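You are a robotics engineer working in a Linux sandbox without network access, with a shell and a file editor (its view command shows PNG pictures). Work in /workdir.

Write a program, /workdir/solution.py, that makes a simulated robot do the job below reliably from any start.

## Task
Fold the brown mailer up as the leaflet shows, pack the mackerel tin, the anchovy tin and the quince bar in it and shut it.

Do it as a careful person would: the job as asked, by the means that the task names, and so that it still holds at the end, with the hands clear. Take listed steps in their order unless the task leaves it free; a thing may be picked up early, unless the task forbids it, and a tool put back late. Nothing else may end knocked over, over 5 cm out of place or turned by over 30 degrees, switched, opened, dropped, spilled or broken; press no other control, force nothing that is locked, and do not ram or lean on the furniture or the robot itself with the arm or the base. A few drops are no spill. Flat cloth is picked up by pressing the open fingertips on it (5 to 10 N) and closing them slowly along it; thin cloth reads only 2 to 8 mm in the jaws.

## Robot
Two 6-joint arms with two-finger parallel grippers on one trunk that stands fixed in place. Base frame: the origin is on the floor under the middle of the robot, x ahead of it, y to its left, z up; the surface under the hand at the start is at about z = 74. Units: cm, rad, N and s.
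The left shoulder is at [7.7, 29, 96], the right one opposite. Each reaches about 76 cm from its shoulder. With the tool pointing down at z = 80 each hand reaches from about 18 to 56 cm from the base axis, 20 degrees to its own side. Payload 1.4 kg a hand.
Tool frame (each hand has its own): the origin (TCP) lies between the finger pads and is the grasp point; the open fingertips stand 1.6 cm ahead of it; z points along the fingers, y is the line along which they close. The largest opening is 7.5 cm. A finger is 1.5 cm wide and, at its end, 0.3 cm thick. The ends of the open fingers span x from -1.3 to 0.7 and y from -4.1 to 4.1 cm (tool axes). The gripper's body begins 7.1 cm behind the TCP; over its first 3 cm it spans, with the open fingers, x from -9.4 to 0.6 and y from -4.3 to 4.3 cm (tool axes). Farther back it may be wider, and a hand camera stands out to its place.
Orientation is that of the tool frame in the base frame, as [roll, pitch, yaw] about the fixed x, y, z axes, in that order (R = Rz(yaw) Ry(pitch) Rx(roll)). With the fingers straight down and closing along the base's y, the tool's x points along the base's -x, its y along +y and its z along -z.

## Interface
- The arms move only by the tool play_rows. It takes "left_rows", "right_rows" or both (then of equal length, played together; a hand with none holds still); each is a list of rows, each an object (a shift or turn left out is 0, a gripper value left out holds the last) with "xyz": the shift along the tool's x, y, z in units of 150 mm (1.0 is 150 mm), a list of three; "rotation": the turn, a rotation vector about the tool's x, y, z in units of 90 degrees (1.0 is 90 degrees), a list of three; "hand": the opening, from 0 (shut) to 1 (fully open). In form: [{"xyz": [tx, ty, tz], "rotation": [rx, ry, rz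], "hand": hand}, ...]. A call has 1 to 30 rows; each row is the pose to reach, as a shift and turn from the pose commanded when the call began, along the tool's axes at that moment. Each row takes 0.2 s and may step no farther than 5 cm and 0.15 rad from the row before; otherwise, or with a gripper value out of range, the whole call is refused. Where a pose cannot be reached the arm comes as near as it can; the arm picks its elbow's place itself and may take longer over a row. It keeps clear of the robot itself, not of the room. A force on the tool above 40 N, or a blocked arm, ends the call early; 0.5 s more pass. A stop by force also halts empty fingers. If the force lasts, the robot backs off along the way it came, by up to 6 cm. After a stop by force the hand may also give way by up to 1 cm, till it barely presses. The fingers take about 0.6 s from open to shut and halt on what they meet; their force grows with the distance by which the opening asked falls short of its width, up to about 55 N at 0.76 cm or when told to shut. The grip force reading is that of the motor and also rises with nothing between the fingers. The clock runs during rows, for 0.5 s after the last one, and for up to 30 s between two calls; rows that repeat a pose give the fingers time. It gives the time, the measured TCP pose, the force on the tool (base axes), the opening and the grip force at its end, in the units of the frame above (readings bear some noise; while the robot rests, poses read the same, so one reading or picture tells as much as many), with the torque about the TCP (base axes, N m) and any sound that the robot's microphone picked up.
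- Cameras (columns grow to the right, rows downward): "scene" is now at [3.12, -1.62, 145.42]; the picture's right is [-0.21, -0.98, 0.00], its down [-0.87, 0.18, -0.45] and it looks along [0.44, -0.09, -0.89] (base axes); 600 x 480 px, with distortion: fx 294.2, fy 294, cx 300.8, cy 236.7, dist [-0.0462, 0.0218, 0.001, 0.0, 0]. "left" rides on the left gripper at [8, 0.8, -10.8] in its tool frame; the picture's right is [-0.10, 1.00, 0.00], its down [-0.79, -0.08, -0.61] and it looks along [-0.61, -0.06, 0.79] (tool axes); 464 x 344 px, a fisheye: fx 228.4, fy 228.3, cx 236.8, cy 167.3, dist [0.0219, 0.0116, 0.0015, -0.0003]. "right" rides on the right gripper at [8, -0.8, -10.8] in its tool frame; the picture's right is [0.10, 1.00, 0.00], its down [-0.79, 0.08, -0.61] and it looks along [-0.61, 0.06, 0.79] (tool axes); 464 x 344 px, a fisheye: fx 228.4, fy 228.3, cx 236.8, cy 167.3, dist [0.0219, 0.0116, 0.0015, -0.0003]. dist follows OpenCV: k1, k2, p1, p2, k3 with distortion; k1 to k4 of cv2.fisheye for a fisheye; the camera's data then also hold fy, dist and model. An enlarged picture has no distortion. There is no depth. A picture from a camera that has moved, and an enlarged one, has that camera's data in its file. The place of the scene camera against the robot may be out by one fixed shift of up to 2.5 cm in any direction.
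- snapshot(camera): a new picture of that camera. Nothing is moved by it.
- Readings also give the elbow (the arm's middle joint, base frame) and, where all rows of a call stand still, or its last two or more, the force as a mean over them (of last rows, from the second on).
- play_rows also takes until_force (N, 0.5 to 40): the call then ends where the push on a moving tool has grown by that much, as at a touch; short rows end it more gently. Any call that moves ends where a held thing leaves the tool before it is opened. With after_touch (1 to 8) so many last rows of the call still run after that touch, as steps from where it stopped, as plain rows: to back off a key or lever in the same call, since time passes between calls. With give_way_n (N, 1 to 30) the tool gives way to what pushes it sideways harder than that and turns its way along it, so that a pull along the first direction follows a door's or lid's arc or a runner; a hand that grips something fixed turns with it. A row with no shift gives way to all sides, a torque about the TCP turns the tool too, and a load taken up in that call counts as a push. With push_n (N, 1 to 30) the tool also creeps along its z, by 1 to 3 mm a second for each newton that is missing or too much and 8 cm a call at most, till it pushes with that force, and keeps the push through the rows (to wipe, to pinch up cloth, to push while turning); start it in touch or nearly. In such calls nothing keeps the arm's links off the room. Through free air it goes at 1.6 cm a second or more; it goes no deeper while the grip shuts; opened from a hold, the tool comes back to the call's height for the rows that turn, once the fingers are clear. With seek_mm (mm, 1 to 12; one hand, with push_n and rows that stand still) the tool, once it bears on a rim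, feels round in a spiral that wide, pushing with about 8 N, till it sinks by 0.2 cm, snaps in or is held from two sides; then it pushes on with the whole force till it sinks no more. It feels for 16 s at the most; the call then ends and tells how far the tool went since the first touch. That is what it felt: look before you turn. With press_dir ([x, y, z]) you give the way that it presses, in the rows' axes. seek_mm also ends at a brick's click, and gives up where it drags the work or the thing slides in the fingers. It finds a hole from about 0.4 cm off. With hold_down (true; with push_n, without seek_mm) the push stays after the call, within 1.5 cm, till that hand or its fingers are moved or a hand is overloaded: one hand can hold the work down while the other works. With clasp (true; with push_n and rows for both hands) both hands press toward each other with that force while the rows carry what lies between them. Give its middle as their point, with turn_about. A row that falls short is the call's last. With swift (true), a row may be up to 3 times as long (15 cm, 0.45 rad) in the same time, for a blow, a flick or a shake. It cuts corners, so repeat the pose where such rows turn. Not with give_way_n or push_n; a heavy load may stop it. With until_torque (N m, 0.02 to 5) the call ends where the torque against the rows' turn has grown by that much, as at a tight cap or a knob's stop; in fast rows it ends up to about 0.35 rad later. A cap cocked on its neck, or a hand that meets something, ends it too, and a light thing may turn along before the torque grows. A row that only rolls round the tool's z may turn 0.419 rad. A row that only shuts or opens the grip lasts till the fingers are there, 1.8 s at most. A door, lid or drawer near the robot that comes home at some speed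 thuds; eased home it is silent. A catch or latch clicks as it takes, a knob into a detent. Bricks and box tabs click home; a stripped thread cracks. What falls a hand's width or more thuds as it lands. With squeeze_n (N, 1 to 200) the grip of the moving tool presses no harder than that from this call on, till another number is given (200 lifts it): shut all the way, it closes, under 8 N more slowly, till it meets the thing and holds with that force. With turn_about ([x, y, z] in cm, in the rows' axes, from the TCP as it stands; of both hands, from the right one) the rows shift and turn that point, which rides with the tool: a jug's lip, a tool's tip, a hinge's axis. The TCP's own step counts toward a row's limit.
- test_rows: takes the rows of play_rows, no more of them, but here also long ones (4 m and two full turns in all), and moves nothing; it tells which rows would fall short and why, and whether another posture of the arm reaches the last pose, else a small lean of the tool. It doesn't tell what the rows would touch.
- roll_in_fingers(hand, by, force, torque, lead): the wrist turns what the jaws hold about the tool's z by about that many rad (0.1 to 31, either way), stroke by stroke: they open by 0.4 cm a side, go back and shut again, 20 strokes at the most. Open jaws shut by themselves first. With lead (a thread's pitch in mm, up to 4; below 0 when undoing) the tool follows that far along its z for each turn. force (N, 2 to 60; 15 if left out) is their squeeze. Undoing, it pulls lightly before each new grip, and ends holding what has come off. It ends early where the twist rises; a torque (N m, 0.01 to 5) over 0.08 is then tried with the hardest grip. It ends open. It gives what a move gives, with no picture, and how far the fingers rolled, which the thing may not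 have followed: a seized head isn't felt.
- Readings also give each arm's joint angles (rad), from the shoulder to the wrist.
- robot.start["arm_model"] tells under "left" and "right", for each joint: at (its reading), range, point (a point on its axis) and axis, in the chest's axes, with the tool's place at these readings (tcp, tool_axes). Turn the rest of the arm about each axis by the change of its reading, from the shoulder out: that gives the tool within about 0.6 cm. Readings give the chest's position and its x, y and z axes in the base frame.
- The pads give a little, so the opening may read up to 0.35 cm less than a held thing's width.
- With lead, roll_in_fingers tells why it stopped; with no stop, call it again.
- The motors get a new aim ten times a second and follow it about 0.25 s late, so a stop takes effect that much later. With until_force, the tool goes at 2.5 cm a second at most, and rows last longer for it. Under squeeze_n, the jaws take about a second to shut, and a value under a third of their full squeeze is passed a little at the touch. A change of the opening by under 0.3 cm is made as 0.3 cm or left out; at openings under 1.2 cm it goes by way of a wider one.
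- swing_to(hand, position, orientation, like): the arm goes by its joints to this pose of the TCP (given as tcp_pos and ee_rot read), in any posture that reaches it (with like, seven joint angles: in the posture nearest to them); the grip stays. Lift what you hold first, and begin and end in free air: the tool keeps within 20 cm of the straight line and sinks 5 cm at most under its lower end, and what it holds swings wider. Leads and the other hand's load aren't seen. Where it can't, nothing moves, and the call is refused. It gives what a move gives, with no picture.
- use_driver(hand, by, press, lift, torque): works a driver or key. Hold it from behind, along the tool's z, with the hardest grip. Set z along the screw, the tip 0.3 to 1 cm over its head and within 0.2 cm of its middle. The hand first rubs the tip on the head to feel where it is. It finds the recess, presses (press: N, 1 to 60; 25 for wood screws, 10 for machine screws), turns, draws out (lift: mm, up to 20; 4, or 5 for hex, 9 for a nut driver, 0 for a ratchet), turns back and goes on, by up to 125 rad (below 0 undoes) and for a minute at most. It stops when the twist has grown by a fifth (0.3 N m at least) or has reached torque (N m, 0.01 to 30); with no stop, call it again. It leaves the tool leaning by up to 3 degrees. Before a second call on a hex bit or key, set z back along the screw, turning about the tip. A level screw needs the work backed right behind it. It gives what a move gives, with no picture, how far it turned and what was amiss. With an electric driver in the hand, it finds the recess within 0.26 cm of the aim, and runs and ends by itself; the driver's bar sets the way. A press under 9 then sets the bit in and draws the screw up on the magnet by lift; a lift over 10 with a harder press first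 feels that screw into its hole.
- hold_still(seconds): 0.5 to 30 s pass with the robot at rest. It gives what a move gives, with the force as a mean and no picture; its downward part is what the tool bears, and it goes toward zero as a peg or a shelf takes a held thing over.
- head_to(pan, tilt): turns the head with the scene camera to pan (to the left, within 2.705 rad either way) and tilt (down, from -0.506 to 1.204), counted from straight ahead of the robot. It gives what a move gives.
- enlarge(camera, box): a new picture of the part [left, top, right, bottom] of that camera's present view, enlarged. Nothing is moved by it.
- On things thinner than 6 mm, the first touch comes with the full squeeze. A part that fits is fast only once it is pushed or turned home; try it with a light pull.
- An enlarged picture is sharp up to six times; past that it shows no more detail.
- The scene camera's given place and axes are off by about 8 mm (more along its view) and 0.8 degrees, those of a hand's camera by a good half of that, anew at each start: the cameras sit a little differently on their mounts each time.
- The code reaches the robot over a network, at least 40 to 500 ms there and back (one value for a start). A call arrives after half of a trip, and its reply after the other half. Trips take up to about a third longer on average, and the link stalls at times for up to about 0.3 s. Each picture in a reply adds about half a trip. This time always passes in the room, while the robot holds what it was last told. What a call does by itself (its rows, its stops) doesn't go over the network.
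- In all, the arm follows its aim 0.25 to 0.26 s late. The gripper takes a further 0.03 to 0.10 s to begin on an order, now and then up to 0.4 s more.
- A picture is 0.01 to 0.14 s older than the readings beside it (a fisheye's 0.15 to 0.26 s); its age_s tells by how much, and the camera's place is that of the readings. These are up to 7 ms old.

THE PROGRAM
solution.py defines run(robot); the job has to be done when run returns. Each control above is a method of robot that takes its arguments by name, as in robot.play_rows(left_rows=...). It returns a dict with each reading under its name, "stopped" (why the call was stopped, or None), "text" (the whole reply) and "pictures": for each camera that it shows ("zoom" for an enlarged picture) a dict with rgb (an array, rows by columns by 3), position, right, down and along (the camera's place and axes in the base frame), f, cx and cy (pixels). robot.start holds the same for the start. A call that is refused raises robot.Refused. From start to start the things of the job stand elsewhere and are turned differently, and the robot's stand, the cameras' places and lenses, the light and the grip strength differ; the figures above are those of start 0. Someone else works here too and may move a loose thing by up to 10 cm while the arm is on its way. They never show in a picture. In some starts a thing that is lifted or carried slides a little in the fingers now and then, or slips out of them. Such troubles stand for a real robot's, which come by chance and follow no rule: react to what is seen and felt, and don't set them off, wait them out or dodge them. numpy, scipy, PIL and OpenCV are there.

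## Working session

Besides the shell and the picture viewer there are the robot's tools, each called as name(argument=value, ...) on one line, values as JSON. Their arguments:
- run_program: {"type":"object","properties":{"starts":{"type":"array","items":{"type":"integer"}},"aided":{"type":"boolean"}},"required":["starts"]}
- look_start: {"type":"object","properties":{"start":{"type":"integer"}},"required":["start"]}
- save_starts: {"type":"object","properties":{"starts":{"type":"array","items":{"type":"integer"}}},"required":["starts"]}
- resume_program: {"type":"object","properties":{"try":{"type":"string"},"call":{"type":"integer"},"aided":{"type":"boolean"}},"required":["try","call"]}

Start 0 reads:
clock: 0.0
left_tcp_pos: [30.34, 13.83, 97.63]
left_ee_rot: [-3.134, -0.002, -3.141]
left_force: [0.5, 0.3, 0.1]
left_ft_torque: [-0.01, -0.01, 0.01]
left_grip_width: 7.49
left_grasp_force: 0.2
left_joint angles: [0.51, 0.218, 0.0, 1.597, 1.325, 1.564, 0.508]
left_elbow: [12.69, 26.19, 121.81]
right_tcp_pos: [26.2, -7.13, 97.95]
right_ee_rot: [3.135, -0.002, -3.138]
right_force: [-1.1, 0.0, 0.9]
right_ft_torque: [-0.01, 0.01, -0.03]
right_grip_width: 7.49
right_grasp_force: 0.1
right_joint angles: [0.745, 0.239, 0.0, 1.559, 1.34, 1.564, 0.742]
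right_elbow: [12.11, -24.4, 121.6]
chest position: [0.01, 0.01, 95.99]
chest axes: [[1.0, 0.0002, 0.0], [-0.0002, 1.0, 0.0], [0.0, 0.0, 1.0]]
head pan, tilt: [-0.206, 1.103]
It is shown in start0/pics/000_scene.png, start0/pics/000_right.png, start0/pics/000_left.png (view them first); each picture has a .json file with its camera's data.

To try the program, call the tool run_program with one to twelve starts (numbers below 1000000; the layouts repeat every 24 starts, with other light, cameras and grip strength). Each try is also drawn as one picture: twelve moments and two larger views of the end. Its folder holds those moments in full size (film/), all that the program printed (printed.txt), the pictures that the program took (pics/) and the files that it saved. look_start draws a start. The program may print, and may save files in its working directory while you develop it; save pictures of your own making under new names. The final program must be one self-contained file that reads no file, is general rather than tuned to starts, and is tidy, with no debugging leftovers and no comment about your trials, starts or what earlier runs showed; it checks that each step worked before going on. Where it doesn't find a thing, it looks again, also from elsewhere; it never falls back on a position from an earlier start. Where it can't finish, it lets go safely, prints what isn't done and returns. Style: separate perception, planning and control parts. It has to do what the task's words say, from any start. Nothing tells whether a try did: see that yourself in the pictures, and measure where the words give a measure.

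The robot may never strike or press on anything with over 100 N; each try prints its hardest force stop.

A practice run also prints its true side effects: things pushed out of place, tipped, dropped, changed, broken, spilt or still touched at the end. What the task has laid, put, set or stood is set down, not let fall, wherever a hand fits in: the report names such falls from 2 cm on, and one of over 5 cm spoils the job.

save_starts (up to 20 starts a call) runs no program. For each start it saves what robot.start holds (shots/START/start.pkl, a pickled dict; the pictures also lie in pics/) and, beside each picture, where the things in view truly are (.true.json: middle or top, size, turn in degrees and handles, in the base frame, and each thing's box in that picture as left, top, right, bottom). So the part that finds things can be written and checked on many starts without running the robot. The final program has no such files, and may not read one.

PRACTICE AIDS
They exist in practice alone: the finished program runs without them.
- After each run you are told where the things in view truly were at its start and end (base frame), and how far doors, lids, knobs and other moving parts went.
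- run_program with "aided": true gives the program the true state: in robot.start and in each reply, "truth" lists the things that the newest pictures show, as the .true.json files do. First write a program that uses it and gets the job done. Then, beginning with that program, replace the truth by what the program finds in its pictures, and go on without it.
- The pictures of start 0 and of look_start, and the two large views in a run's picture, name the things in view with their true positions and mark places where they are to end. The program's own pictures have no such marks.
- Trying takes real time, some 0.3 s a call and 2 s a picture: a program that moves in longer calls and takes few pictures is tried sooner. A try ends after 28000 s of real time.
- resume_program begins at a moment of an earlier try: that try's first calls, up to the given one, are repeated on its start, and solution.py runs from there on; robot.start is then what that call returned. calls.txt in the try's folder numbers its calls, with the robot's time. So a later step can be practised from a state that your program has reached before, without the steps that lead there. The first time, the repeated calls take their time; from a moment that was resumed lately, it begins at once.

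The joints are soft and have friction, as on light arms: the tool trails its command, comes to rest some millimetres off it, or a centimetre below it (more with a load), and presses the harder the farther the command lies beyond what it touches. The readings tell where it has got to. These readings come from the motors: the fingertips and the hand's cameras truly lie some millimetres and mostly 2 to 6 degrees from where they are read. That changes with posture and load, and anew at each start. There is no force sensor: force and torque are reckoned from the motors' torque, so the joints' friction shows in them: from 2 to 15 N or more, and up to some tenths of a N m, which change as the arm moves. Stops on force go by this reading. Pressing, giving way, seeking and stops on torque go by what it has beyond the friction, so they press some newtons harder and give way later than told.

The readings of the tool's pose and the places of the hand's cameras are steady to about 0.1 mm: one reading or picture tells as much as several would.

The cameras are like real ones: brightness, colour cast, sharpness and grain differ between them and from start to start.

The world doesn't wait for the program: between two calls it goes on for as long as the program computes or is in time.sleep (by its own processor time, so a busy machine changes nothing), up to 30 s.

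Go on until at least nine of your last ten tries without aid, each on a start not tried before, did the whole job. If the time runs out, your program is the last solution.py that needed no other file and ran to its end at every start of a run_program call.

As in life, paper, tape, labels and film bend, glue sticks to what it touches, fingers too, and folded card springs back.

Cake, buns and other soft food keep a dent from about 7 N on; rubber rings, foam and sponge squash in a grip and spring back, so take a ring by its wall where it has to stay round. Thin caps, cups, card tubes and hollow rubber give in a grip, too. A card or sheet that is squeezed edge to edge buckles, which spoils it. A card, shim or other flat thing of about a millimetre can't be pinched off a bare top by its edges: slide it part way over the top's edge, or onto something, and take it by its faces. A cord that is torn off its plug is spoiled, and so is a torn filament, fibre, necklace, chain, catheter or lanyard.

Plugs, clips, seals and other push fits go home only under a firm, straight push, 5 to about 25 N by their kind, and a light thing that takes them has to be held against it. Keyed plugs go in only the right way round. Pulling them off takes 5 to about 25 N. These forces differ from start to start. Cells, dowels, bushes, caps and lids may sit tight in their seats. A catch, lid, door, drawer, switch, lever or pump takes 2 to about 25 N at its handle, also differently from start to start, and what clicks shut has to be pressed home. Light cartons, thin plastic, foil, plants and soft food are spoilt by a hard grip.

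```bash
cd /workdir; ls -laR . | head -60; cat start0/pics/*.json; nproc; free -g; python3 -V
```

```text
.:
total 16
drwxr-xr-x  4 agent agent 4096 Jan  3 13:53 .
drwxr-xr-x 22 root  root  4096 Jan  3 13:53 ..
drwxr-xr-x  2 agent agent 4096 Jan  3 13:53 pics
drwxr-xr-x  3 agent agent 4096 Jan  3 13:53 start0

./pics:
total 8
drwxr-xr-x 2 agent agent 4096 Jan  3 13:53 .
drwxr-xr-x 4 agent agent 4096 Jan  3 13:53 ..

./start0:
total 12
drwxr-xr-x 3 agent agent 4096 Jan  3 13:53 .
drwxr-xr-x 4 agent agent 4096 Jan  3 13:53 ..
drwxr-xr-x 2 agent agent 4096 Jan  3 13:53 pics

./start0/pics:
total 812
drwxr-xr-x 2 agent agent   4096 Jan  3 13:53 .
drwxr-xr-x 3 agent agent   4096 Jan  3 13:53 ..
-rw-r--r-- 1 agent agent    273 Jan  1  1970 000_left.json
-rw-r--r-- 1 agent agent 234075 Jan  1  1970 000_left.png
-rw-r--r-- 1 agent agent    270 Jan  1  1970 000_right.json
-rw-r--r-- 1 agent agent 215647 Jan  1  1970 000_right.png
-rw-r--r-- 1 agent agent    269 Jan  1  1970 000_scene.json
-rw-r--r-- 1 agent agent 352798 Jan  1  1970 000_scene.png
{"position": [22.34, 14.68, 108.4], "right": [0.0988, 0.9951, -0.0076], "down": [0.7879, -0.0735, 0.6114], "along": [0.6078, -0.0664, -0.7913], "f": 228.4, "cx": 236.8, "cy": 167.3, "fy": 228.3, "dist": [0.0219, 0.0116, 0.0015, -0.0003], "model": "fisheye", "age_s": 0.231}{"position": [18.35, -8.0, 108.79], "right": [-0.1006, 0.9949, 0.008], "down": [0.7883, 0.0748, 0.6108], "along": [0.6071, 0.0678, -0.7917], "f": 228.4, "cx": 236.8, "cy": 167.3, "fy": 228.3, "dist": [0.0219, 0.0116, 0.0015, -0.0003], "model": "fisheye", "age_s": 0.233}{"position": [3.12, -1.62, 145.42], "right": [-0.2051, -0.9787, 0.0], "down": [-0.8737, 0.1831, -0.4506], "along": [0.441, -0.0924, -0.8927], "f": 294.2, "cx": 300.8, "cy": 236.7, "fy": 294.0, "dist": [-0.0462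, 0.0218, 0.001, 0.0, 0], "model": "radial", "age_s": 0.106}2
               total        used        free      shared  buff/cache   available
Mem:               3           0           3           0           0           3
Swap:              0           0           0
Python 3.13.15
```

View /workdir/start0/pics/000_scene.png

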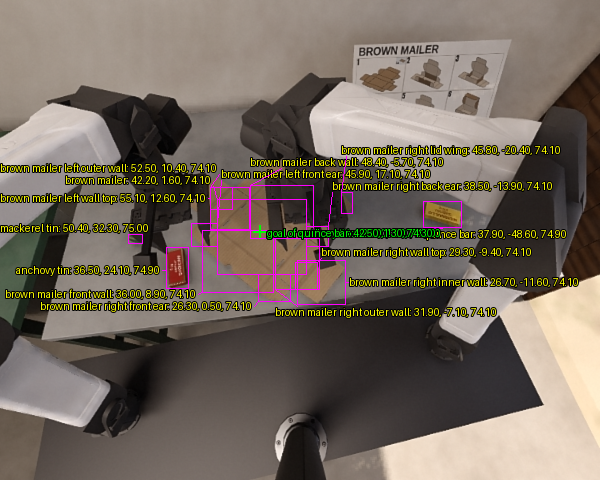

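View /workdir/start0/pics/000_left.png

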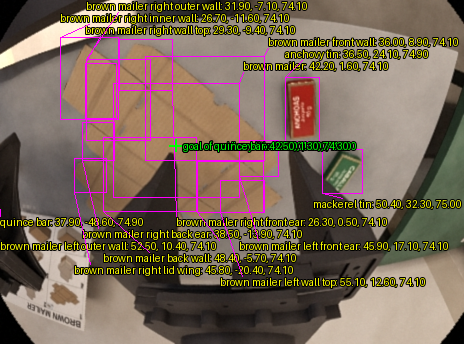

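View /workdir/start0/pics/000_right.png

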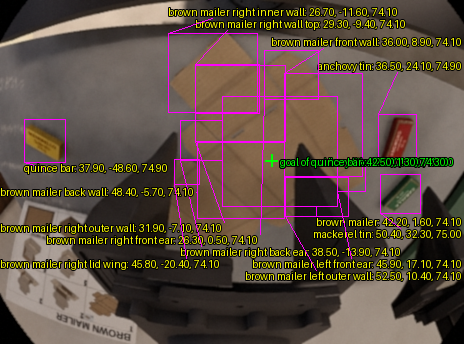

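save_starts(starts=[0,1,2,3,4,5,6,7,8,9,10,11,12,13,14,15,16,17,18,19])

```text
shots/0: start.pkl, pics/000_scene.true.json, pics/000_right.true.json, pics/000_left.true.json
shots/1: start.pkl, pics/000_scene.true.json, pics/000_right.true.json, pics/000_left.true.json
shots/2: start.pkl, pics/000_scene.true.json, pics/000_right.true.json, pics/000_left.true.json
shots/3: start.pkl, pics/000_scene.true.json, pics/000_right.true.json, pics/000_left.true.json
shots/4: start.pkl, pics/000_scene.true.json, pics/000_right.true.json, pics/000_left.true.json
shots/5: start.pkl, pics/000_scene.true.json, pics/000_right.true.json, pics/000_left.true.json
shots/6: start.pkl, pics/000_scene.true.json, pics/000_right.true.json, pics/000_left.true.json
shots/7: start.pkl, pics/000_scene.true.json, pics/000_right.true.json, pics/000_left.true.json
shots/8: start.pkl, pics/000_scene.true.json, pics/000_right.true.json, pics/000_left.true.json
shots/9: start.pkl, pics/000_scene.true.json, pics/000_right.true.json, pics/000_left.true.json
shots/10: start.pkl, pics/000_scene.true.json, pics/000_right.true.json, pics/000_left.true.json
shots/11: start.pkl, pics/000_scene.true.json, pics/000_right.true.json, pics/000_left.true.json
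shots/12: start.pkl, pics/000_scene.true.json, pics/000_right.true.json, pics/000_left.true.json
shots/13: start.pkl, pics/000_scene.true.json, pics/000_right.true.json, pics/000_left.true.json
shots/14: start.pkl, pics/000_scene.true.json, pics/000_right.true.json, pics/000_left.true.json
shots/15: start.pkl, pics/000_scene.true.json, pics/000_right.true.json, pics/000_left.true.json
shots/16: start.pkl, pics/000_scene.true.json, pics/000_right.true.json, pics/000_left.true.json
shots/17: start.pkl, pics/000_scene.true.json, pics/000_right.true.json, pics/000_left.true.json
shots/18: start.pkl, pics/000_scene.true.json, pics/000_right.true.json, pics/000_left.true.json
shots/19: start.pkl, pics/000_scene.true.json, pics/000_right.true.json, pics/000_left.true.json
```

save_starts(starts=[20,21,22,23])

```text
shots/20: start.pkl, pics/000_scene.true.json, pics/000_right.true.json, pics/000_left.true.json
shots/21: start.pkl, pics/000_scene.true.json, pics/000_right.true.json, pics/000_left.true.json
shots/22: start.pkl, pics/000_scene.true.json, pics/000_right.true.json, pics/000_left.true.json
shots/23: start.pkl, pics/000_scene.true.json, pics/000_right.true.json, pics/000_left.true.json
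```

```bash
cd /workdir; ls -R shots/0; cat shots/0/pics/000_scene.true.json; echo; python3 -c "
import pickle
d=pickle.load(open('shots/0/start.pkl','rb'))
for k,v in d.items():
    if k=='pictures':
        for c,p in v.items(): print(c,{a:(b if a!='rgb' else b.shape) for a,b in p.items()})
    else: print(k,':',v)
"; pip list 2>/dev/null
```

```text
shots/0:
pics
start.pkl

shots/0/pics:
000_left.json
000_left.png
000_left.true.json
000_right.json
000_right.png
000_right.true.json
000_scene.json
000_scene.png
000_scene.true.json
{"time_s": 0.0, "things": [{"name": "brown mailer", "centre": [42.2, 1.6, 74.1], "size": [20.6, 12.8, 0.3], "yaw": -140.0, "tilt": 0, "foot_top_z": [74.0, 74.3], "box": [217, 199, 306, 274]}, {"name": "mackerel tin", "centre": [50.4, 32.3, 75.0], "size": [10.0, 5.4, 2.0], "yaw": -24.0, "tilt": 0, "foot_top_z": [74.0, 76.0], "box": [128, 234, 142, 243]}, {"name": "brown mailer inside", "top": [42.5, 1.3, 74.3], "size": [16.2, 10.1], "yaw": -140.0}, {"name": "anchovy tin", "centre": [36.5, 24.1, 74.9], "size": [10.0, 4.6, 1.8], "yaw": -176.0, "tilt": 0, "foot_top_z": [74.0, 75.8], "box": [166, 247, 188, 288]}, {"name": "quince bar", "centre": [37.9, -48.6, 74.9], "size": [9.6, 4.4, 1.8], "yaw": 59.0, "tilt": 0, "foot_top_z": [74.0, 75.8], "box": [423, 201, 461, 227]}, {"name": "brown mailer right wall top", "centre": [29.3, -9.4, 74.1], "moves": "turns", "axis": [-0.65, 0.76, 0.0], "pivot": [29.6, -9.2, 74.1], "now": 0.0, "shut_open": [90.0, 0.0], "box": [295, 262, 317, 289]}, {"name": "brown mailer right inner wall", "centre": [26.7, -11.6, 74.1], "handles": [[24.9, -13.1, 74.1]], "moves": "turns", "axis": [-0.65, 0.76, 0.0], "pivot": [29.0, -9.6, 74.1], "now": 0.0, "shut_open": [90.0, 0.0], "box": [297, 260, 345, 304]}, {"name": "brown mailer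 right outer wall", "centre": [31.9, -7.1, 74.1], "moves": "turns", "axis": [-0.65, 0.76, 0.0], "pivot": [34.3, -5.1, 74.1], "now": 0.0, "shut_open": [90.0, 0.0], "box": [275, 238, 319, 289]}, {"name": "brown mailer front wall", "centre": [36.0, 8.9, 74.1], "moves": "turns", "axis": [0.76, 0.65, 0.0], "pivot": [38.1, 6.5, 74.1], "now": 0.0, "shut_open": [90.0, 0.0], "box": [202, 230, 273, 292]}, {"name": "brown mailer right front ear", "centre": [26.3, 0.5, 74.1], "handles": [[24.8, -1.4, 74.1]], "moves": "turns", "axis": [-0.65, 0.76, 0.0], "pivot": [28.4, 2.5, 74.1], "now": -0.0, "shut_open": [90.0, 0.0], "box": [258, 274, 290, 301]}, {"name": "brown mailer right back ear", "centre": [38.5, -13.9, 74.1], "handles": [[36.5, -15.1, 74.1]], "moves": "turns", "axis": [-0.65, 0.76, 0.0], "pivot": [40.8, -12.2, 74.1], "now": 0.0, "shut_open": [90.0, 0.0], "box": [306, 226, 328, 246]}, {"name": "brown mailer left front ear", "centre": [45.9, 17.1, 74.1], "handles": [[47.9, 18.3, 74.1]], "moves": "turns", "axis": [0.65, -0.76, 0.0], "pivot": [43.6, 15.4, 74.1], "now": -0.0, "shut_open": [90.0, 0.0], "box": [191, 223, 217, 246]}, {"name": "brown mailer left outer wall", "centre": [52.5, 10.4, 74.1], "moves": "turns", "axis": [0.65, -0.76, 0.0], "pivot": [50.1, 8.3, 74.1], "now": 0.0, "shut_open": [90.0, 0.0], "box": [210, 187, 249, 229]}, {"name": "brown mailer back wall", "centre": [48.4, -5.7, 74.1], "moves": "turns", "axis": [-0.76, -0.65, 0.0], "pivot": [46.4, -3.3, 74.1], "now": -0.0, "shut_open": [90.0, 0.0], "box": [250, 185, 313, 238]}, {"name": "brown mailer right lid wing", "centre": [45.8, -20.4, 74.1], "handles": [[45.0, -22.9, 74.1]], "moves": "turns", "axis": [-0.65, 0.76, 0.0], "pivot": [47.4, -18.6, 74.1], "now": 0.0, "shut_open": [90.0, 0.0], "box": [341, 192,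 352, 213]}, {"name": "brown mailer left wall top", "centre": [55.1, 12.6, 74.1], "moves": "turns", "axis": [0.65, -0.76, 0.0], "pivot": [54.9, 12.4, 74.1], "now": 0.0, "shut_open": [90.0, 0.0], "box": [210, 187, 232, 209]}]}
stopped : None
text : clock: 0.0
left_tcp_pos: [30.34, 13.83, 97.63]
left_ee_rot: [-3.134, -0.002, -3.141]
left_force: [0.5, 0.3, 0.1]
left_ft_torque: [-0.01, -0.01, 0.01]
left_grip_width: 7.49
left_grasp_force: 0.2
left_joint angles: [0.51, 0.218, 0.0, 1.597, 1.325, 1.564, 0.508]
left_elbow: [12.69, 26.19, 121.81]
right_tcp_pos: [26.2, -7.13, 97.95]
right_ee_rot: [3.135, -0.002, -3.138]
right_force: [-1.1, 0.0, 0.9]
right_ft_torque: [-0.01, 0.01, -0.03]
right_grip_width: 7.49
right_grasp_force: 0.1
right_joint angles: [0.745, 0.239, 0.0, 1.559, 1.34, 1.564, 0.742]
right_elbow: [12.11, -24.4, 121.6]
chest position: [0.01, 0.01, 95.99]
chest axes: [[1.0, 0.0002, 0.0], [-0.0002, 1.0, 0.0], [0.0, 0.0, 1.0]]
head pan, tilt: [-0.206, 1.103]
clock : 0.0
left_tcp_pos : [30.34, 13.83, 97.63]
left_ee_rot : [-3.134, -0.002, -3.141]
left_force : [0.5, 0.3, 0.1]
left_ft_torque : [-0.01, -0.01, 0.01]
left_grip_width : 7.49
left_grasp_force : 0.2
left_joint angles : [0.51, 0.218, 0.0, 1.597, 1.325, 1.564, 0.508]
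left_elbow : [12.69, 26.19, 121.81]
right_tcp_pos : [26.2, -7.13, 97.95]
right_ee_rot : [3.135, -0.002, -3.138]
right_force : [-1.1, 0.0, 0.9]
right_ft_torque : [-0.01, 0.01, -0.03]
right_grip_width : 7.49
right_grasp_force : 0.1
right_joint angles : [0.745, 0.239, 0.0, 1.559, 1.34, 1.564, 0.742]
right_elbow : [12.11, -24.4, 121.6]
chest position : [0.01, 0.01, 95.99]
chest axes : [[1.0, 0.0002, 0.0], [-0.0002, 1.0, 0.0], [0.0, 0.0, 1.0]]
head pan, tilt : [-0.206, 1.103]
scene {'position': array([  3.12,  -1.62, 145.42]), 'right': array([-0.2051, -0.9787,  0.    ]), 'down': array([-0.8737,  0.1831, -0.4506]), 'along': array([ 0.441 , -0.0924, -0.8927]), 'f': 294.2, 'cx': 300.8, 'cy': 236.7, 'fy': 294.0, 'dist': array([-0.0462,  0.0218,  0.001 ,  0.    ,  0.    ]), 'model': 'radial', 'age_s': 0.106, 'rgb': (480, 600, 3)}
right {'position': array([ 18.35,  -8.  , 108.79]), 'right': array([-0.1006,  0.9949,  0.008 ]), 'down': array([0.7883, 0.0748, 0.6108]), 'along': array([ 0.6071,  0.0678, -0.7917]), 'f': 228.4, 'cx': 236.8, 'cy': 167.3, 'fy': 228.3, 'dist': array([ 0.0219,  0.0116,  0.0015, -0.0003]), 'model': 'fisheye', 'age_s': 0.233, 'rgb': (344, 464, 3)}
left {'position': array([ 22.34,  14.68, 108.4 ]), 'right': array([ 0.0988,  0.9951, -0.0076]), 'down': array([ 0.7879, -0.0735,  0.6114]), 'along': array([ 0.6078, -0.0664, -0.7913]), 'f': 228.4, 'cx': 236.8, 'cy': 167.3, 'fy': 228.3, 'dist': array([ 0.0219,  0.0116,  0.0015, -0.0003]), 'model': 'fisheye', 'age_s': 0.231, 'rgb': (344, 464, 3)}
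arm_model : {'left': {'at': [0.50929, 0.21799, 0.0, 1.5975, 1.32418, 1.56382, 0.50841], 'range': [[-2.58309, 3.01942], [-1.53589, 2.05949], [0.0, 0.0], [0.03491, 3.05433], [-1.53589, 1.53589], [0.03491, 3.10669], [-2.05949, 2.05949]], 'point': [[6.0, 30.0, -4.09], [7.75, 29.02, 0.0], [7.75, 29.02, 0.0], [12.73, 26.24, 25.78], [34.75, 13.94, 25.66], [38.22, 12.01, 18.27], [34.76, 13.91, 14.73]], 'axis': [[0.0, 0.0, -1.0], [0.4875, 0.8731, 0.0], [0.0, 0.0, 0.0], [0.4875, 0.8731, 0.0], [0.4875, 0.8731, 0.0], [0.8731, -0.4875, 0.0019], [0.0017, 0.007, 1.0]], 'slides': [False, False, False, False, False, False, False], 'tcp': [30.34, 13.82, 1.64], 'tool_axes': [[-1.0, 0.0008, 0.0017], [0.0008, 1.0, -0.007], [-0.0017, -0.007, -1.0]]}, 'right': {'at': [0.74578, 0.23946, 0.0, 1.5584, 1.33989, 1.56382, 0.74211], 'range': [[-2.58309, 3.01942], [-1.53589, 2.05949], [0.0, 0.0], [0.03491, 3.05433], [-1.53589, 1.53589], [0.03491, 3.10669], [-2.05949, 2.05949]], 'point': [[6.0, -30.0, -4.09], [7.47, -28.64, 0.0], [7.47, -28.64, 0.0], [12.07, -24.39, 25.65], [30.59, -7.28, 25.98], [33.52, -4.58, 18.59], [30.61, -7.24, 15.05]], 'axis': [[0.0, 0.0, 1.0], [-0.6785, 0.7346, 0.0], [0.0, 0.0, 0.0], [-0.6785, 0.7346, 0.0], [-0.6785, 0.7346, 0.0], [-0.7346, -0.6785, -0.0038], [-0.0019, 0.0077, -1.0]], 'slides': [False, False, False, False, False, False, False], 'tcp': [26.19, -7.15, 1.96], 'tool_axes': [[-1.0, -0.0036, 0.0019], [-0.0035, 1.0, 0.0077], [-0.0019, 0.0077, -1.0]]}}
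```

```bash
cd /workdir; mkdir -p tmp; python3 -c "
import pickle,numpy as np
from PIL import Image
for g in range(2):
    ims=[pickle.load(open(f'shots/{i}/start.pkl','rb'))['pictures']['scene']['rgb'] for i in range(12*g,12*g+12)]
    M=np.vstack([np.hstack(ims[3*r:3*r+3]) for r in range(4)])
    Image.fromarray(M).save(f'tmp/m{g}.png')
"
```

```text
(no output)
```

View /workdir/tmp/m0.png

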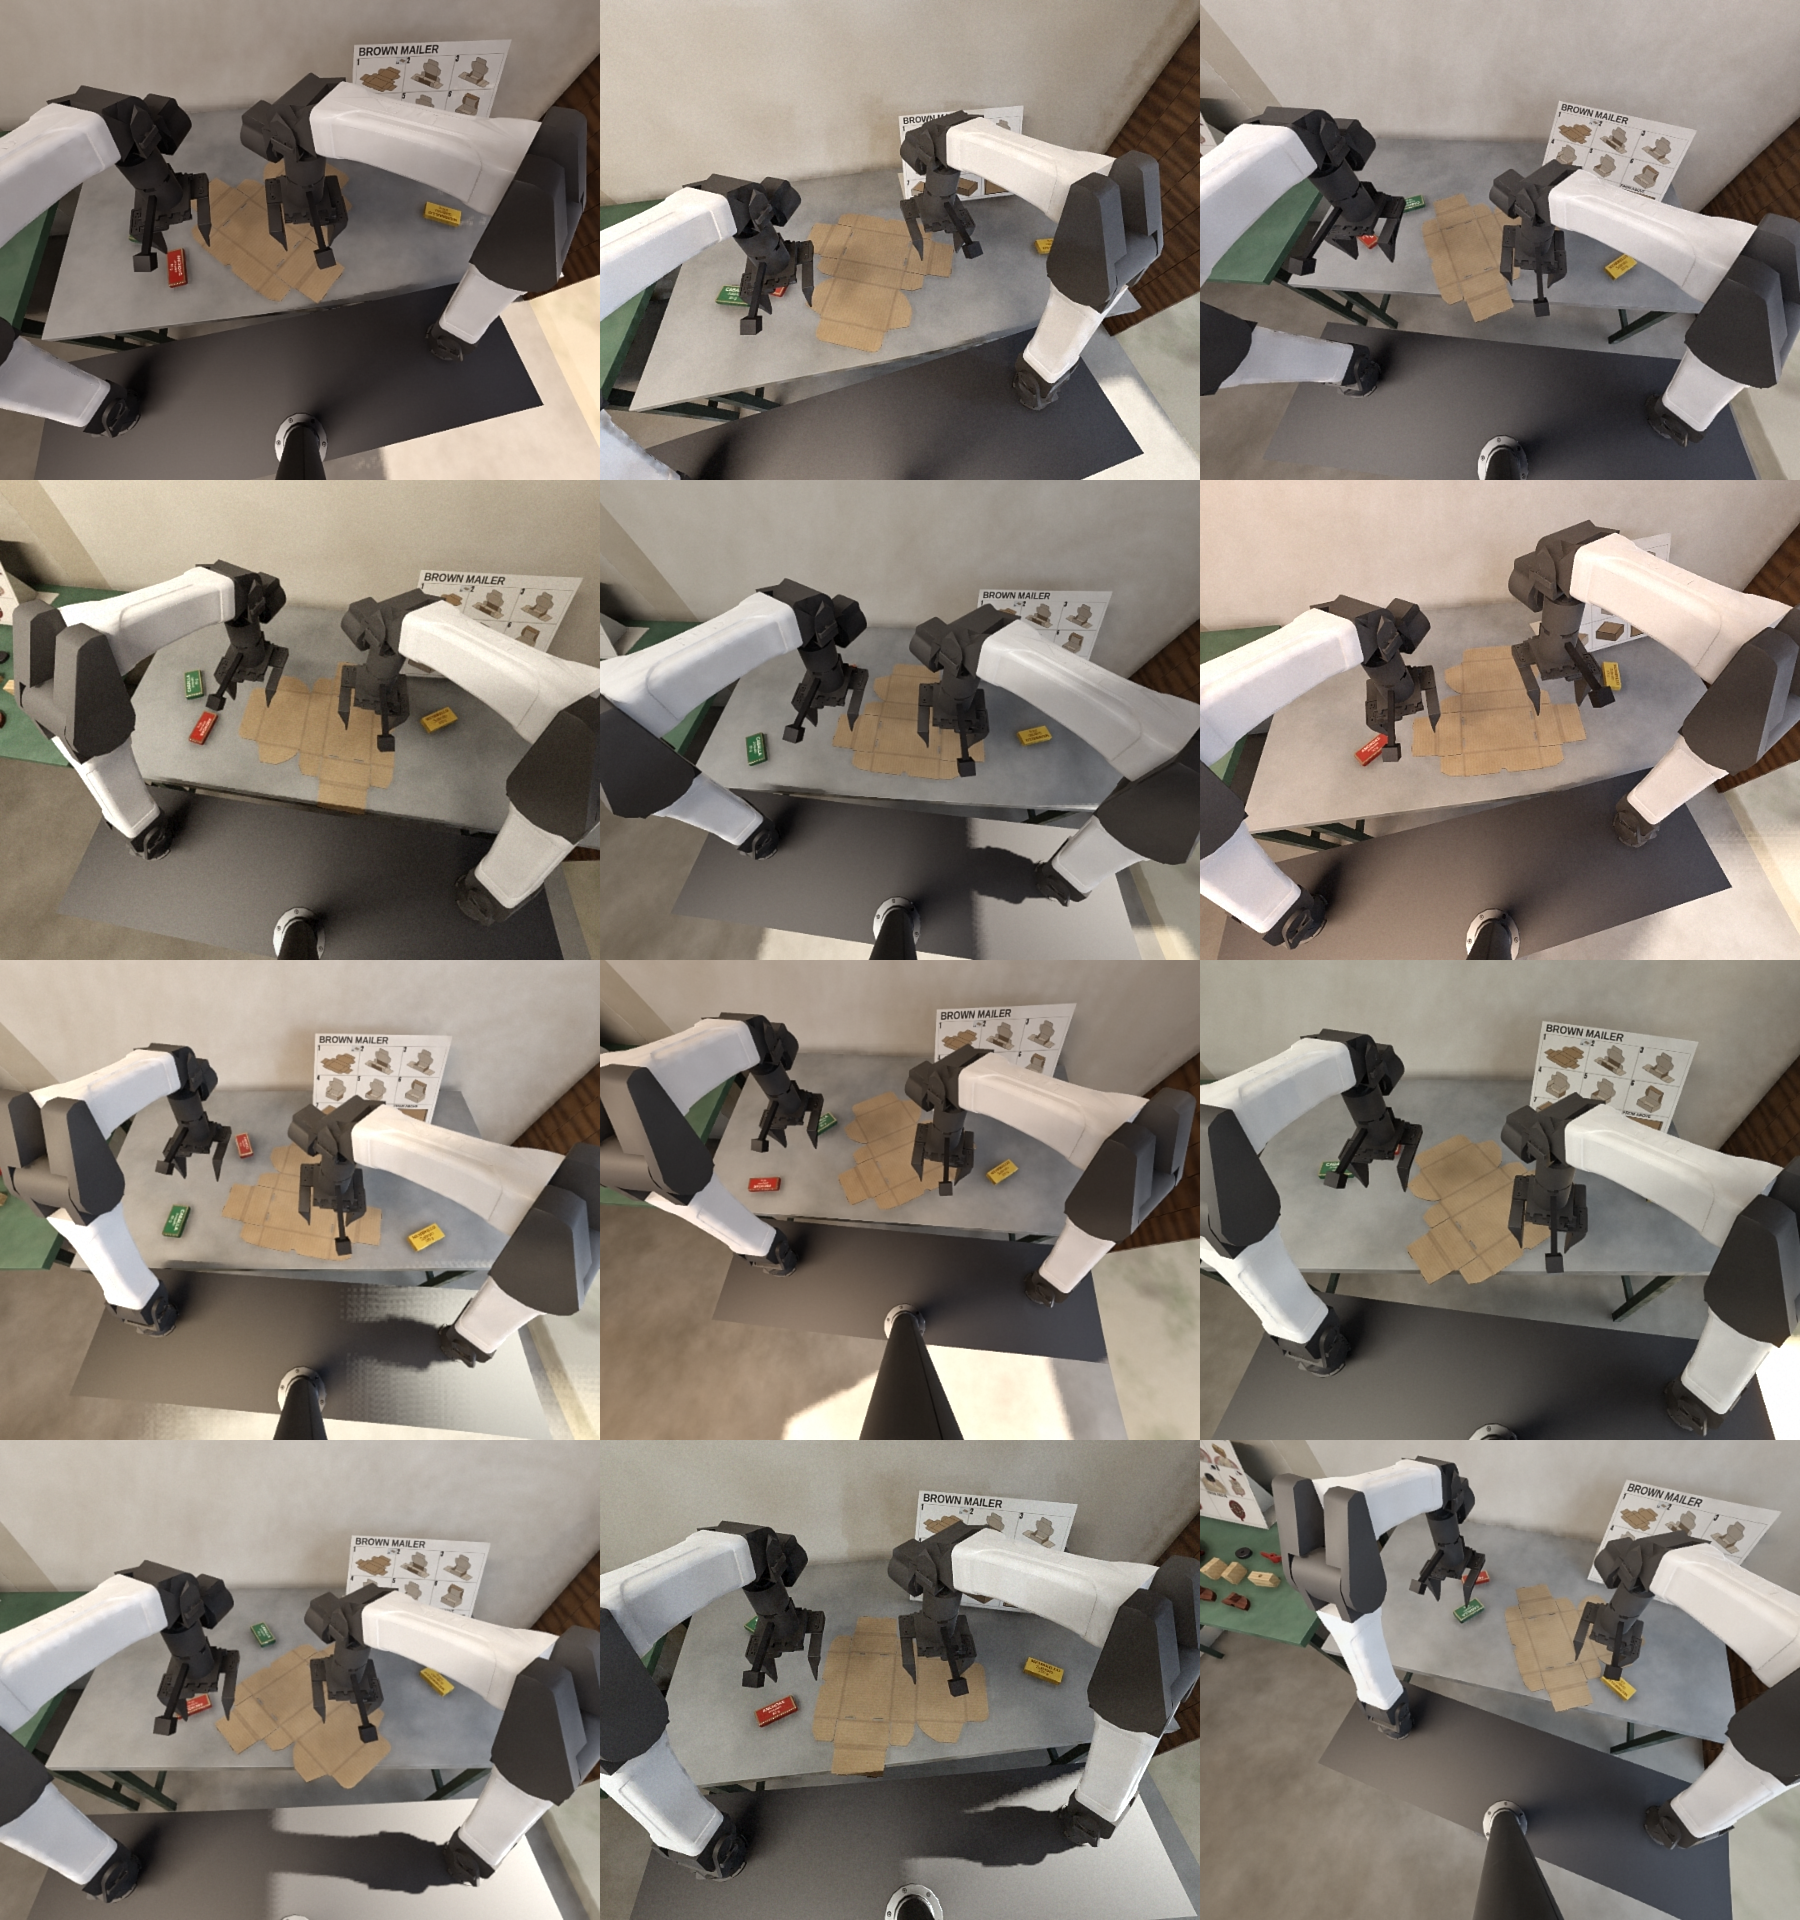

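View /workdir/tmp/m1.png

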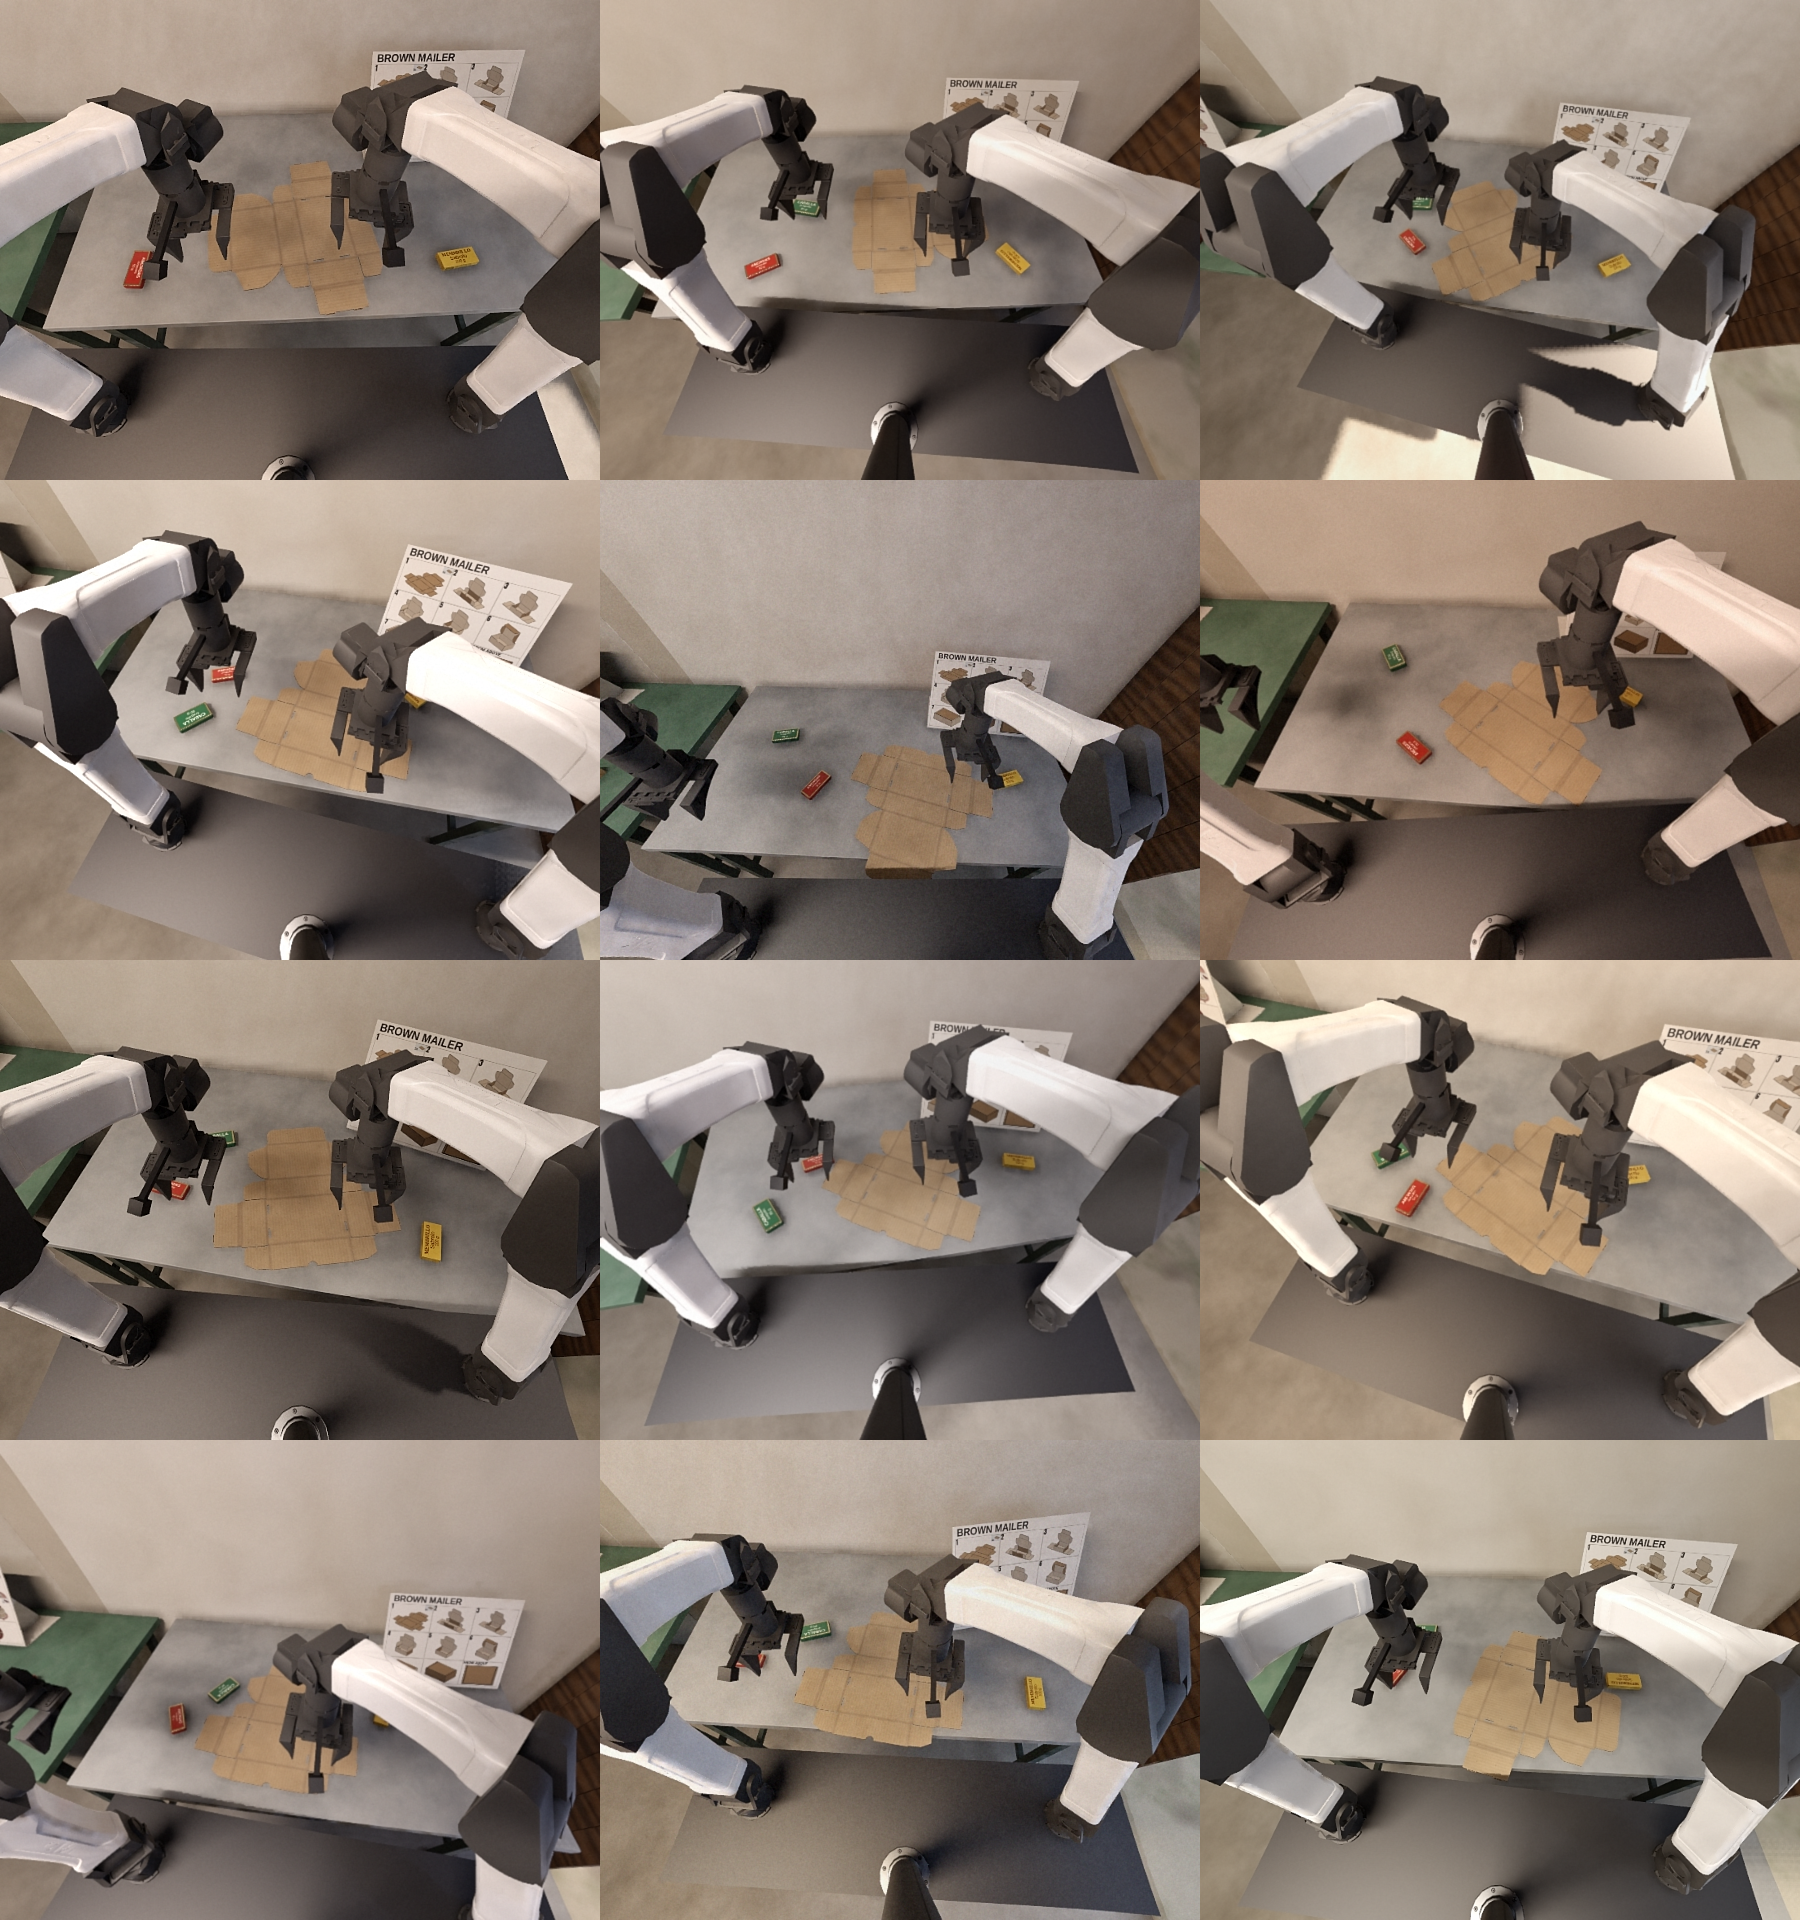

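```bash
cd /workdir; cat > tmp/summ.py <<'E'
import json,pickle,numpy as np
np.set_printoptions(precision=1,suppress=True,linewidth=200)
for i in range(24):
    T={}
    for c in ['scene','left','right']:
        for t in json.load(open(f'shots/{i}/pics/000_{c}.true.json'))['things']: T[t['name']]=t
    m=T['brown mailer']
    s=f"{i:2d} mailer {m['centre']} {m['size']} yaw {m['yaw']} in {T.get('brown mailer inside',{}).get('size')}"
    for n in ['mackerel tin','anchovy tin','quince bar']:
        t=T.get(n)
        s+=f" | {n[:3]} {t['centre'][:2]} {t['size']} {t['yaw']}" if t else ' | -'
    print(s)
names=set()
for i in range(24):
    for c in ['scene','left','right']:
        for t in json.load(open(f'shots/{i}/pics/000_{c}.true.json'))['things']: names.add(t['name'])
print(names)
E
python3 tmp/summ.py; python3 -c "
import pkgutil;print([m.name for m in pkgutil.iter_modules() if 'site-packages' in str(m.module_finder)])"; which gcc g++ cc
```

```text
 0 mailer [42.2, 1.6, 74.1] [20.6, 12.8, 0.3] yaw -140.0 in [16.2, 10.1] | mac [50.4, 32.3] [10.0, 5.4, 2.0] -24.0 | anc [36.5, 24.1] [10.0, 4.6, 1.8] -176.0 | qui [37.9, -48.6] [9.6, 4.4, 1.8] 59.0
 1 mailer [54.9, -10.3, 74.1] [20.6, 12.8, 0.3] yaw 62.0 in [16.2, 10.1] | mac [49.3, 31.5] [10.0, 5.4, 2.0] -111.0 | anc [51.0, 18.8] [10.0, 4.6, 1.8] 150.0 | qui [39.9, -63.6] [9.6, 4.4, 1.8] 80.0
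 2 mailer [46.0, 16.4, 74.1] [20.6, 12.8, 0.3] yaw -152.0 in [16.2, 10.1] | mac [61.7, 40.3] [10.0, 5.4, 2.0] 116.0 | anc [46.6, 51.0] [10.0, 4.6, 1.8] -124.0 | qui [43.6, -31.6] [9.6, 4.4, 1.8] -51.0
 3 mailer [43.4, -6.8, 74.1] [20.6, 12.8, 0.3] yaw -1.0 in [16.2, 10.1] | mac [50.6, 42.0] [10.0, 5.4, 2.0] 24.0 | anc [36.6, 34.1] [10.0, 4.6, 1.8] 171.0 | qui [49.2, -32.1] [9.6, 4.4, 1.8] -57.0
 4 mailer [41.0, 2.1, 74.1] [20.6, 12.8, 0.3] yaw -90.0 in [16.2, 10.1] | mac [31.1, 48.3] [10.0, 5.4, 2.0] -151.0 | anc [63.3, 25.9] [10.0, 4.6, 1.8] 11.0 | qui [45.6, -37.4] [9.6, 4.4, 1.8] 110.0
 5 mailer [39.7, -11.9, 74.1] [20.6, 12.8, 0.3] yaw -98.0 in [16.2, 10.1] | mac [59.6, 15.2] [10.0, 5.4, 2.0] -54.0 | anc [41.6, 21.6] [10.0, 4.6, 1.8] -57.0 | qui [48.9, -50.0] [9.6, 4.4, 1.8] 161.0
 6 mailer [38.2, 3.1, 74.1] [20.6, 12.8, 0.3] yaw -98.0 in [16.2, 10.1] | mac [32.7, 39.7] [10.0, 5.4, 2.0] 178.0 | anc [62.4, 24.8] [10.0, 4.6, 1.8] -158.0 | qui [32.4, -32.6] [9.6, 4.4, 1.8] -61.0
 7 mailer [43.1, 2.7, 74.1] [20.6, 12.8, 0.3] yaw -58.0 in [16.2, 10.1] | mac [54.9, 34.9] [10.0, 5.4, 2.0] -45.0 | anc [30.0, 48.7] [10.0, 4.6, 1.8] 98.0 | qui [41.5, -27.9] [9.6, 4.4, 1.8] -51.0
 8 mailer [44.0, 5.7, 74.1] [20.6, 12.8, 0.3] yaw -47.0 in [16.2, 10.1] | mac [52.9, 52.7] [10.0, 5.4, 2.0] -80.0 | anc [65.7, 40.0] [10.0, 4.6, 1.8] 6.0 | qui [58.4, -36.2] [9.6, 4.4, 1.8] 4.0
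 9 mailer [51.2, -0.8, 74.1] [20.6, 12.8, 0.3] yaw 128.0 in [16.2, 10.1] | mac [74.0, 9.0] [10.0, 5.4, 2.0] -155.0 | anc [46.6, 27.8] [10.0, 4.6, 1.8] 113.0 | qui [52.6, -44.1] [9.6, 4.4, 1.8] 29.0
10 mailer [43.8, 6.4, 74.1] [20.6, 12.8, 0.3] yaw 172.0 in [16.2, 10.1] | mac [65.0, 37.3] [10.0, 5.4, 2.0] -129.0 | anc [37.7, 29.7] [10.0, 4.6, 1.8] -65.0 | qui [43.7, -40.7] [9.6, 4.4, 1.8] -121.0
11 mailer [48.5, 2.8, 74.1] [20.6, 12.8, 0.3] yaw -147.0 in [16.2, 10.1] | mac [49.8, 32.2] [10.0, 5.4, 2.0] 148.0 | anc [64.1, 35.8] [10.0, 4.6, 1.8] 128.0 | qui [40.0, -20.4] [9.6, 4.4, 1.8] 61.0
12 mailer [50.1, -8.7, 74.1] [20.6, 12.8, 0.3] yaw 9.0 in [16.2, 10.1] | mac [61.2, 24.7] [10.0, 5.4, 2.0] 82.0 | anc [37.5, 37.8] [10.0, 4.6, 1.8] 178.0 | qui [40.0, -42.1] [9.6, 4.4, 1.8] -79.0
13 mailer [48.6, 5.0, 74.1] [20.6, 12.8, 0.3] yaw -173.0 in [16.2, 10.1] | mac [52.2, 34.3] [10.0, 5.4, 2.0] -98.0 | anc [30.5, 42.4] [10.0, 4.6, 1.8] -60.0 | qui [37.5, -32.6] [9.6, 4.4, 1.8] 41.0
14 mailer [39.9, 8.4, 74.1] [20.6, 12.8, 0.3] yaw -51.0 in [16.2, 10.1] | mac [51.2, 43.2] [10.0, 5.4, 2.0] -78.0 | anc [35.6, 39.1] [10.0, 4.6, 1.8] 57.0 | qui [41.9, -26.9] [9.6, 4.4, 1.8] -54.0
15 mailer [39.9, 6.1, 74.1] [20.6, 12.8, 0.3] yaw -94.0 in [16.2, 10.1] | mac [35.8, 42.4] [10.0, 5.4, 2.0] 137.0 | anc [52.7, 38.8] [10.0, 4.6, 1.8] -65.0 | qui [59.5, -16.2] [9.6, 4.4, 1.8] 51.0
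16 mailer [46.2, -7.2, 74.1] [20.6, 12.8, 0.3] yaw 74.0 in [16.2, 10.1] | mac [65.2, 44.5] [10.0, 5.4, 2.0] -81.0 | anc [44.6, 27.7] [10.0, 4.6, 1.8] -33.0 | qui [46.8, -36.6] [9.6, 4.4, 1.8] -74.0
17 mailer [39.3, -6.4, 74.1] [20.6, 12.8, 0.3] yaw -131.0 in [16.2, 10.1] | mac [69.2, 30.3] [10.0, 5.4, 2.0] -154.0 | anc [37.1, 20.5] [10.0, 4.6, 1.8] 46.0 | qui [51.3, -39.5] [9.6, 4.4, 1.8] -132.0
18 mailer [39.4, 1.6, 74.1] [20.6, 12.8, 0.3] yaw -79.0 in [16.2, 10.1] | mac [62.3, 29.5] [10.0, 5.4, 2.0] -73.0 | anc [44.9, 38.9] [10.0, 4.6, 1.8] -103.0 | qui [35.1, -29.5] [9.6, 4.4, 1.8] -10.0
19 mailer [40.8, -2.8, 74.1] [20.6, 12.8, 0.3] yaw -115.0 in [16.2, 10.1] | mac [36.1, 35.2] [10.0, 5.4, 2.0] 35.0 | anc [54.4, 22.8] [10.0, 4.6, 1.8] -69.0 | qui [51.5, -41.7] [9.6, 4.4, 1.8] -101.0
20 mailer [37.6, 6.3, 74.1] [20.6, 12.8, 0.3] yaw -111.0 in [16.2, 10.1] | mac [41.3, 43.1] [10.0, 5.4, 2.0] 139.0 | anc [30.7, 32.0] [10.0, 4.6, 1.8] -8.0 | qui [54.0, -20.5] [9.6, 4.4, 1.8] -65.0
21 mailer [39.4, 12.7, 74.1] [20.6, 12.8, 0.3] yaw -90.0 in [16.2, 10.1] | mac [54.9, 34.2] [10.0, 5.4, 2.0] 148.0 | anc [41.9, 44.9] [10.0, 4.6, 1.8] -150.0 | qui [54.9, -18.5] [9.6, 4.4, 1.8] 168.0
22 mailer [35.3, 8.9, 74.1] [20.6, 12.8, 0.3] yaw -97.0 in [16.2, 10.1] | mac [56.8, 31.5] [10.0, 5.4, 2.0] 109.0 | anc [44.9, 49.8] [10.0, 4.6, 1.8] -91.0 | qui [38.5, -35.3] [9.6, 4.4, 1.8] -4.0
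23 mailer [43.9, 2.1, 74.1] [20.6, 12.8, 0.3] yaw 170.0 in [16.2, 10.1] | mac [63.2, 33.2] [10.0, 5.4, 2.0] 96.0 | anc [47.4, 36.6] [10.0, 4.6, 1.8] -20.0 | qui [51.7, -30.6] [9.6, 4.4, 1.8] 93.0
{'brown mailer right back ear', 'brown mailer front wall', 'brown mailer left outer wall', 'brown mailer right inner wall', 'brown mailer left lid wing', 'brown mailer lid', 'brown mailer back wall', 'brown mailer', 'brown mailer right wall top', 'mackerel tin', 'brown mailer left back ear', 'anchovy tin', 'brown mailer left wall top', 'brown mailer left front ear', 'brown mailer inside', 'brown mailer left inner wall', 'brown mailer right lid wing', 'brown mailer tuck flap', 'brown mailer right front ear', 'quince bar', 'brown mailer right outer wall'}
['OpenGL', 'PIL', 'absl', 'etils', 'fsspec', 'glfw', 'importlib_resources', 'mujoco', 'numpy', 'scipy', 'typing_extensions', 'zipp']which: no gcc in (/usr/local/sbin:/usr/local/bin:/usr/sbin:/usr/bin:/sbin:/bin)
which: no g++ in (/usr/local/sbin:/usr/local/bin:/usr/sbin:/usr/bin:/sbin:/bin)
which: no cc in (/usr/local/sbin:/usr/local/bin:/usr/sbin:/usr/bin:/sbin:/bin)
```

```bash
cd /workdir; cat > solution.py <<'E'
import numpy as np
from PIL import Image
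def run(robot):
    print([k for k in dir(robot) if not k.startswith('_')])
    r=robot.swing_to(hand='left',position=[25,45,100],orientation=[3.14,0,3.14])
    print(r['text'])
    r=robot.swing_to(hand='right',position=[20,-50,100],orientation=[3.14,0,3.14])
    print(r['text'])
    r=robot.snapshot(camera='scene')
    print(r['text'], r.keys())
    r=robot.enlarge(camera='scene',box=[340,30,520,180])
    print(r['text'], {k:v for k,v in r['pictures']['zoom'].items() if k!='rgb'}, r['pictures']['zoom']['rgb'].shape)
    for b in ([345,50,435,125],[420,45,510,120],[345,95,435,170],[410,95,500,170]):
        r=robot.enlarge(camera='scene',box=b)
    r=robot.enlarge(camera='scene',box=[180,150,380,310])
    print(r.get('truth'))
    r=robot.play_rows(left_rows=[{'xyz':[0,0,0.1]}])
    print(r['text'], r.keys(), r['pictures'].keys())
    print(r.get('truth'))
E
```

```text
(no output)
```

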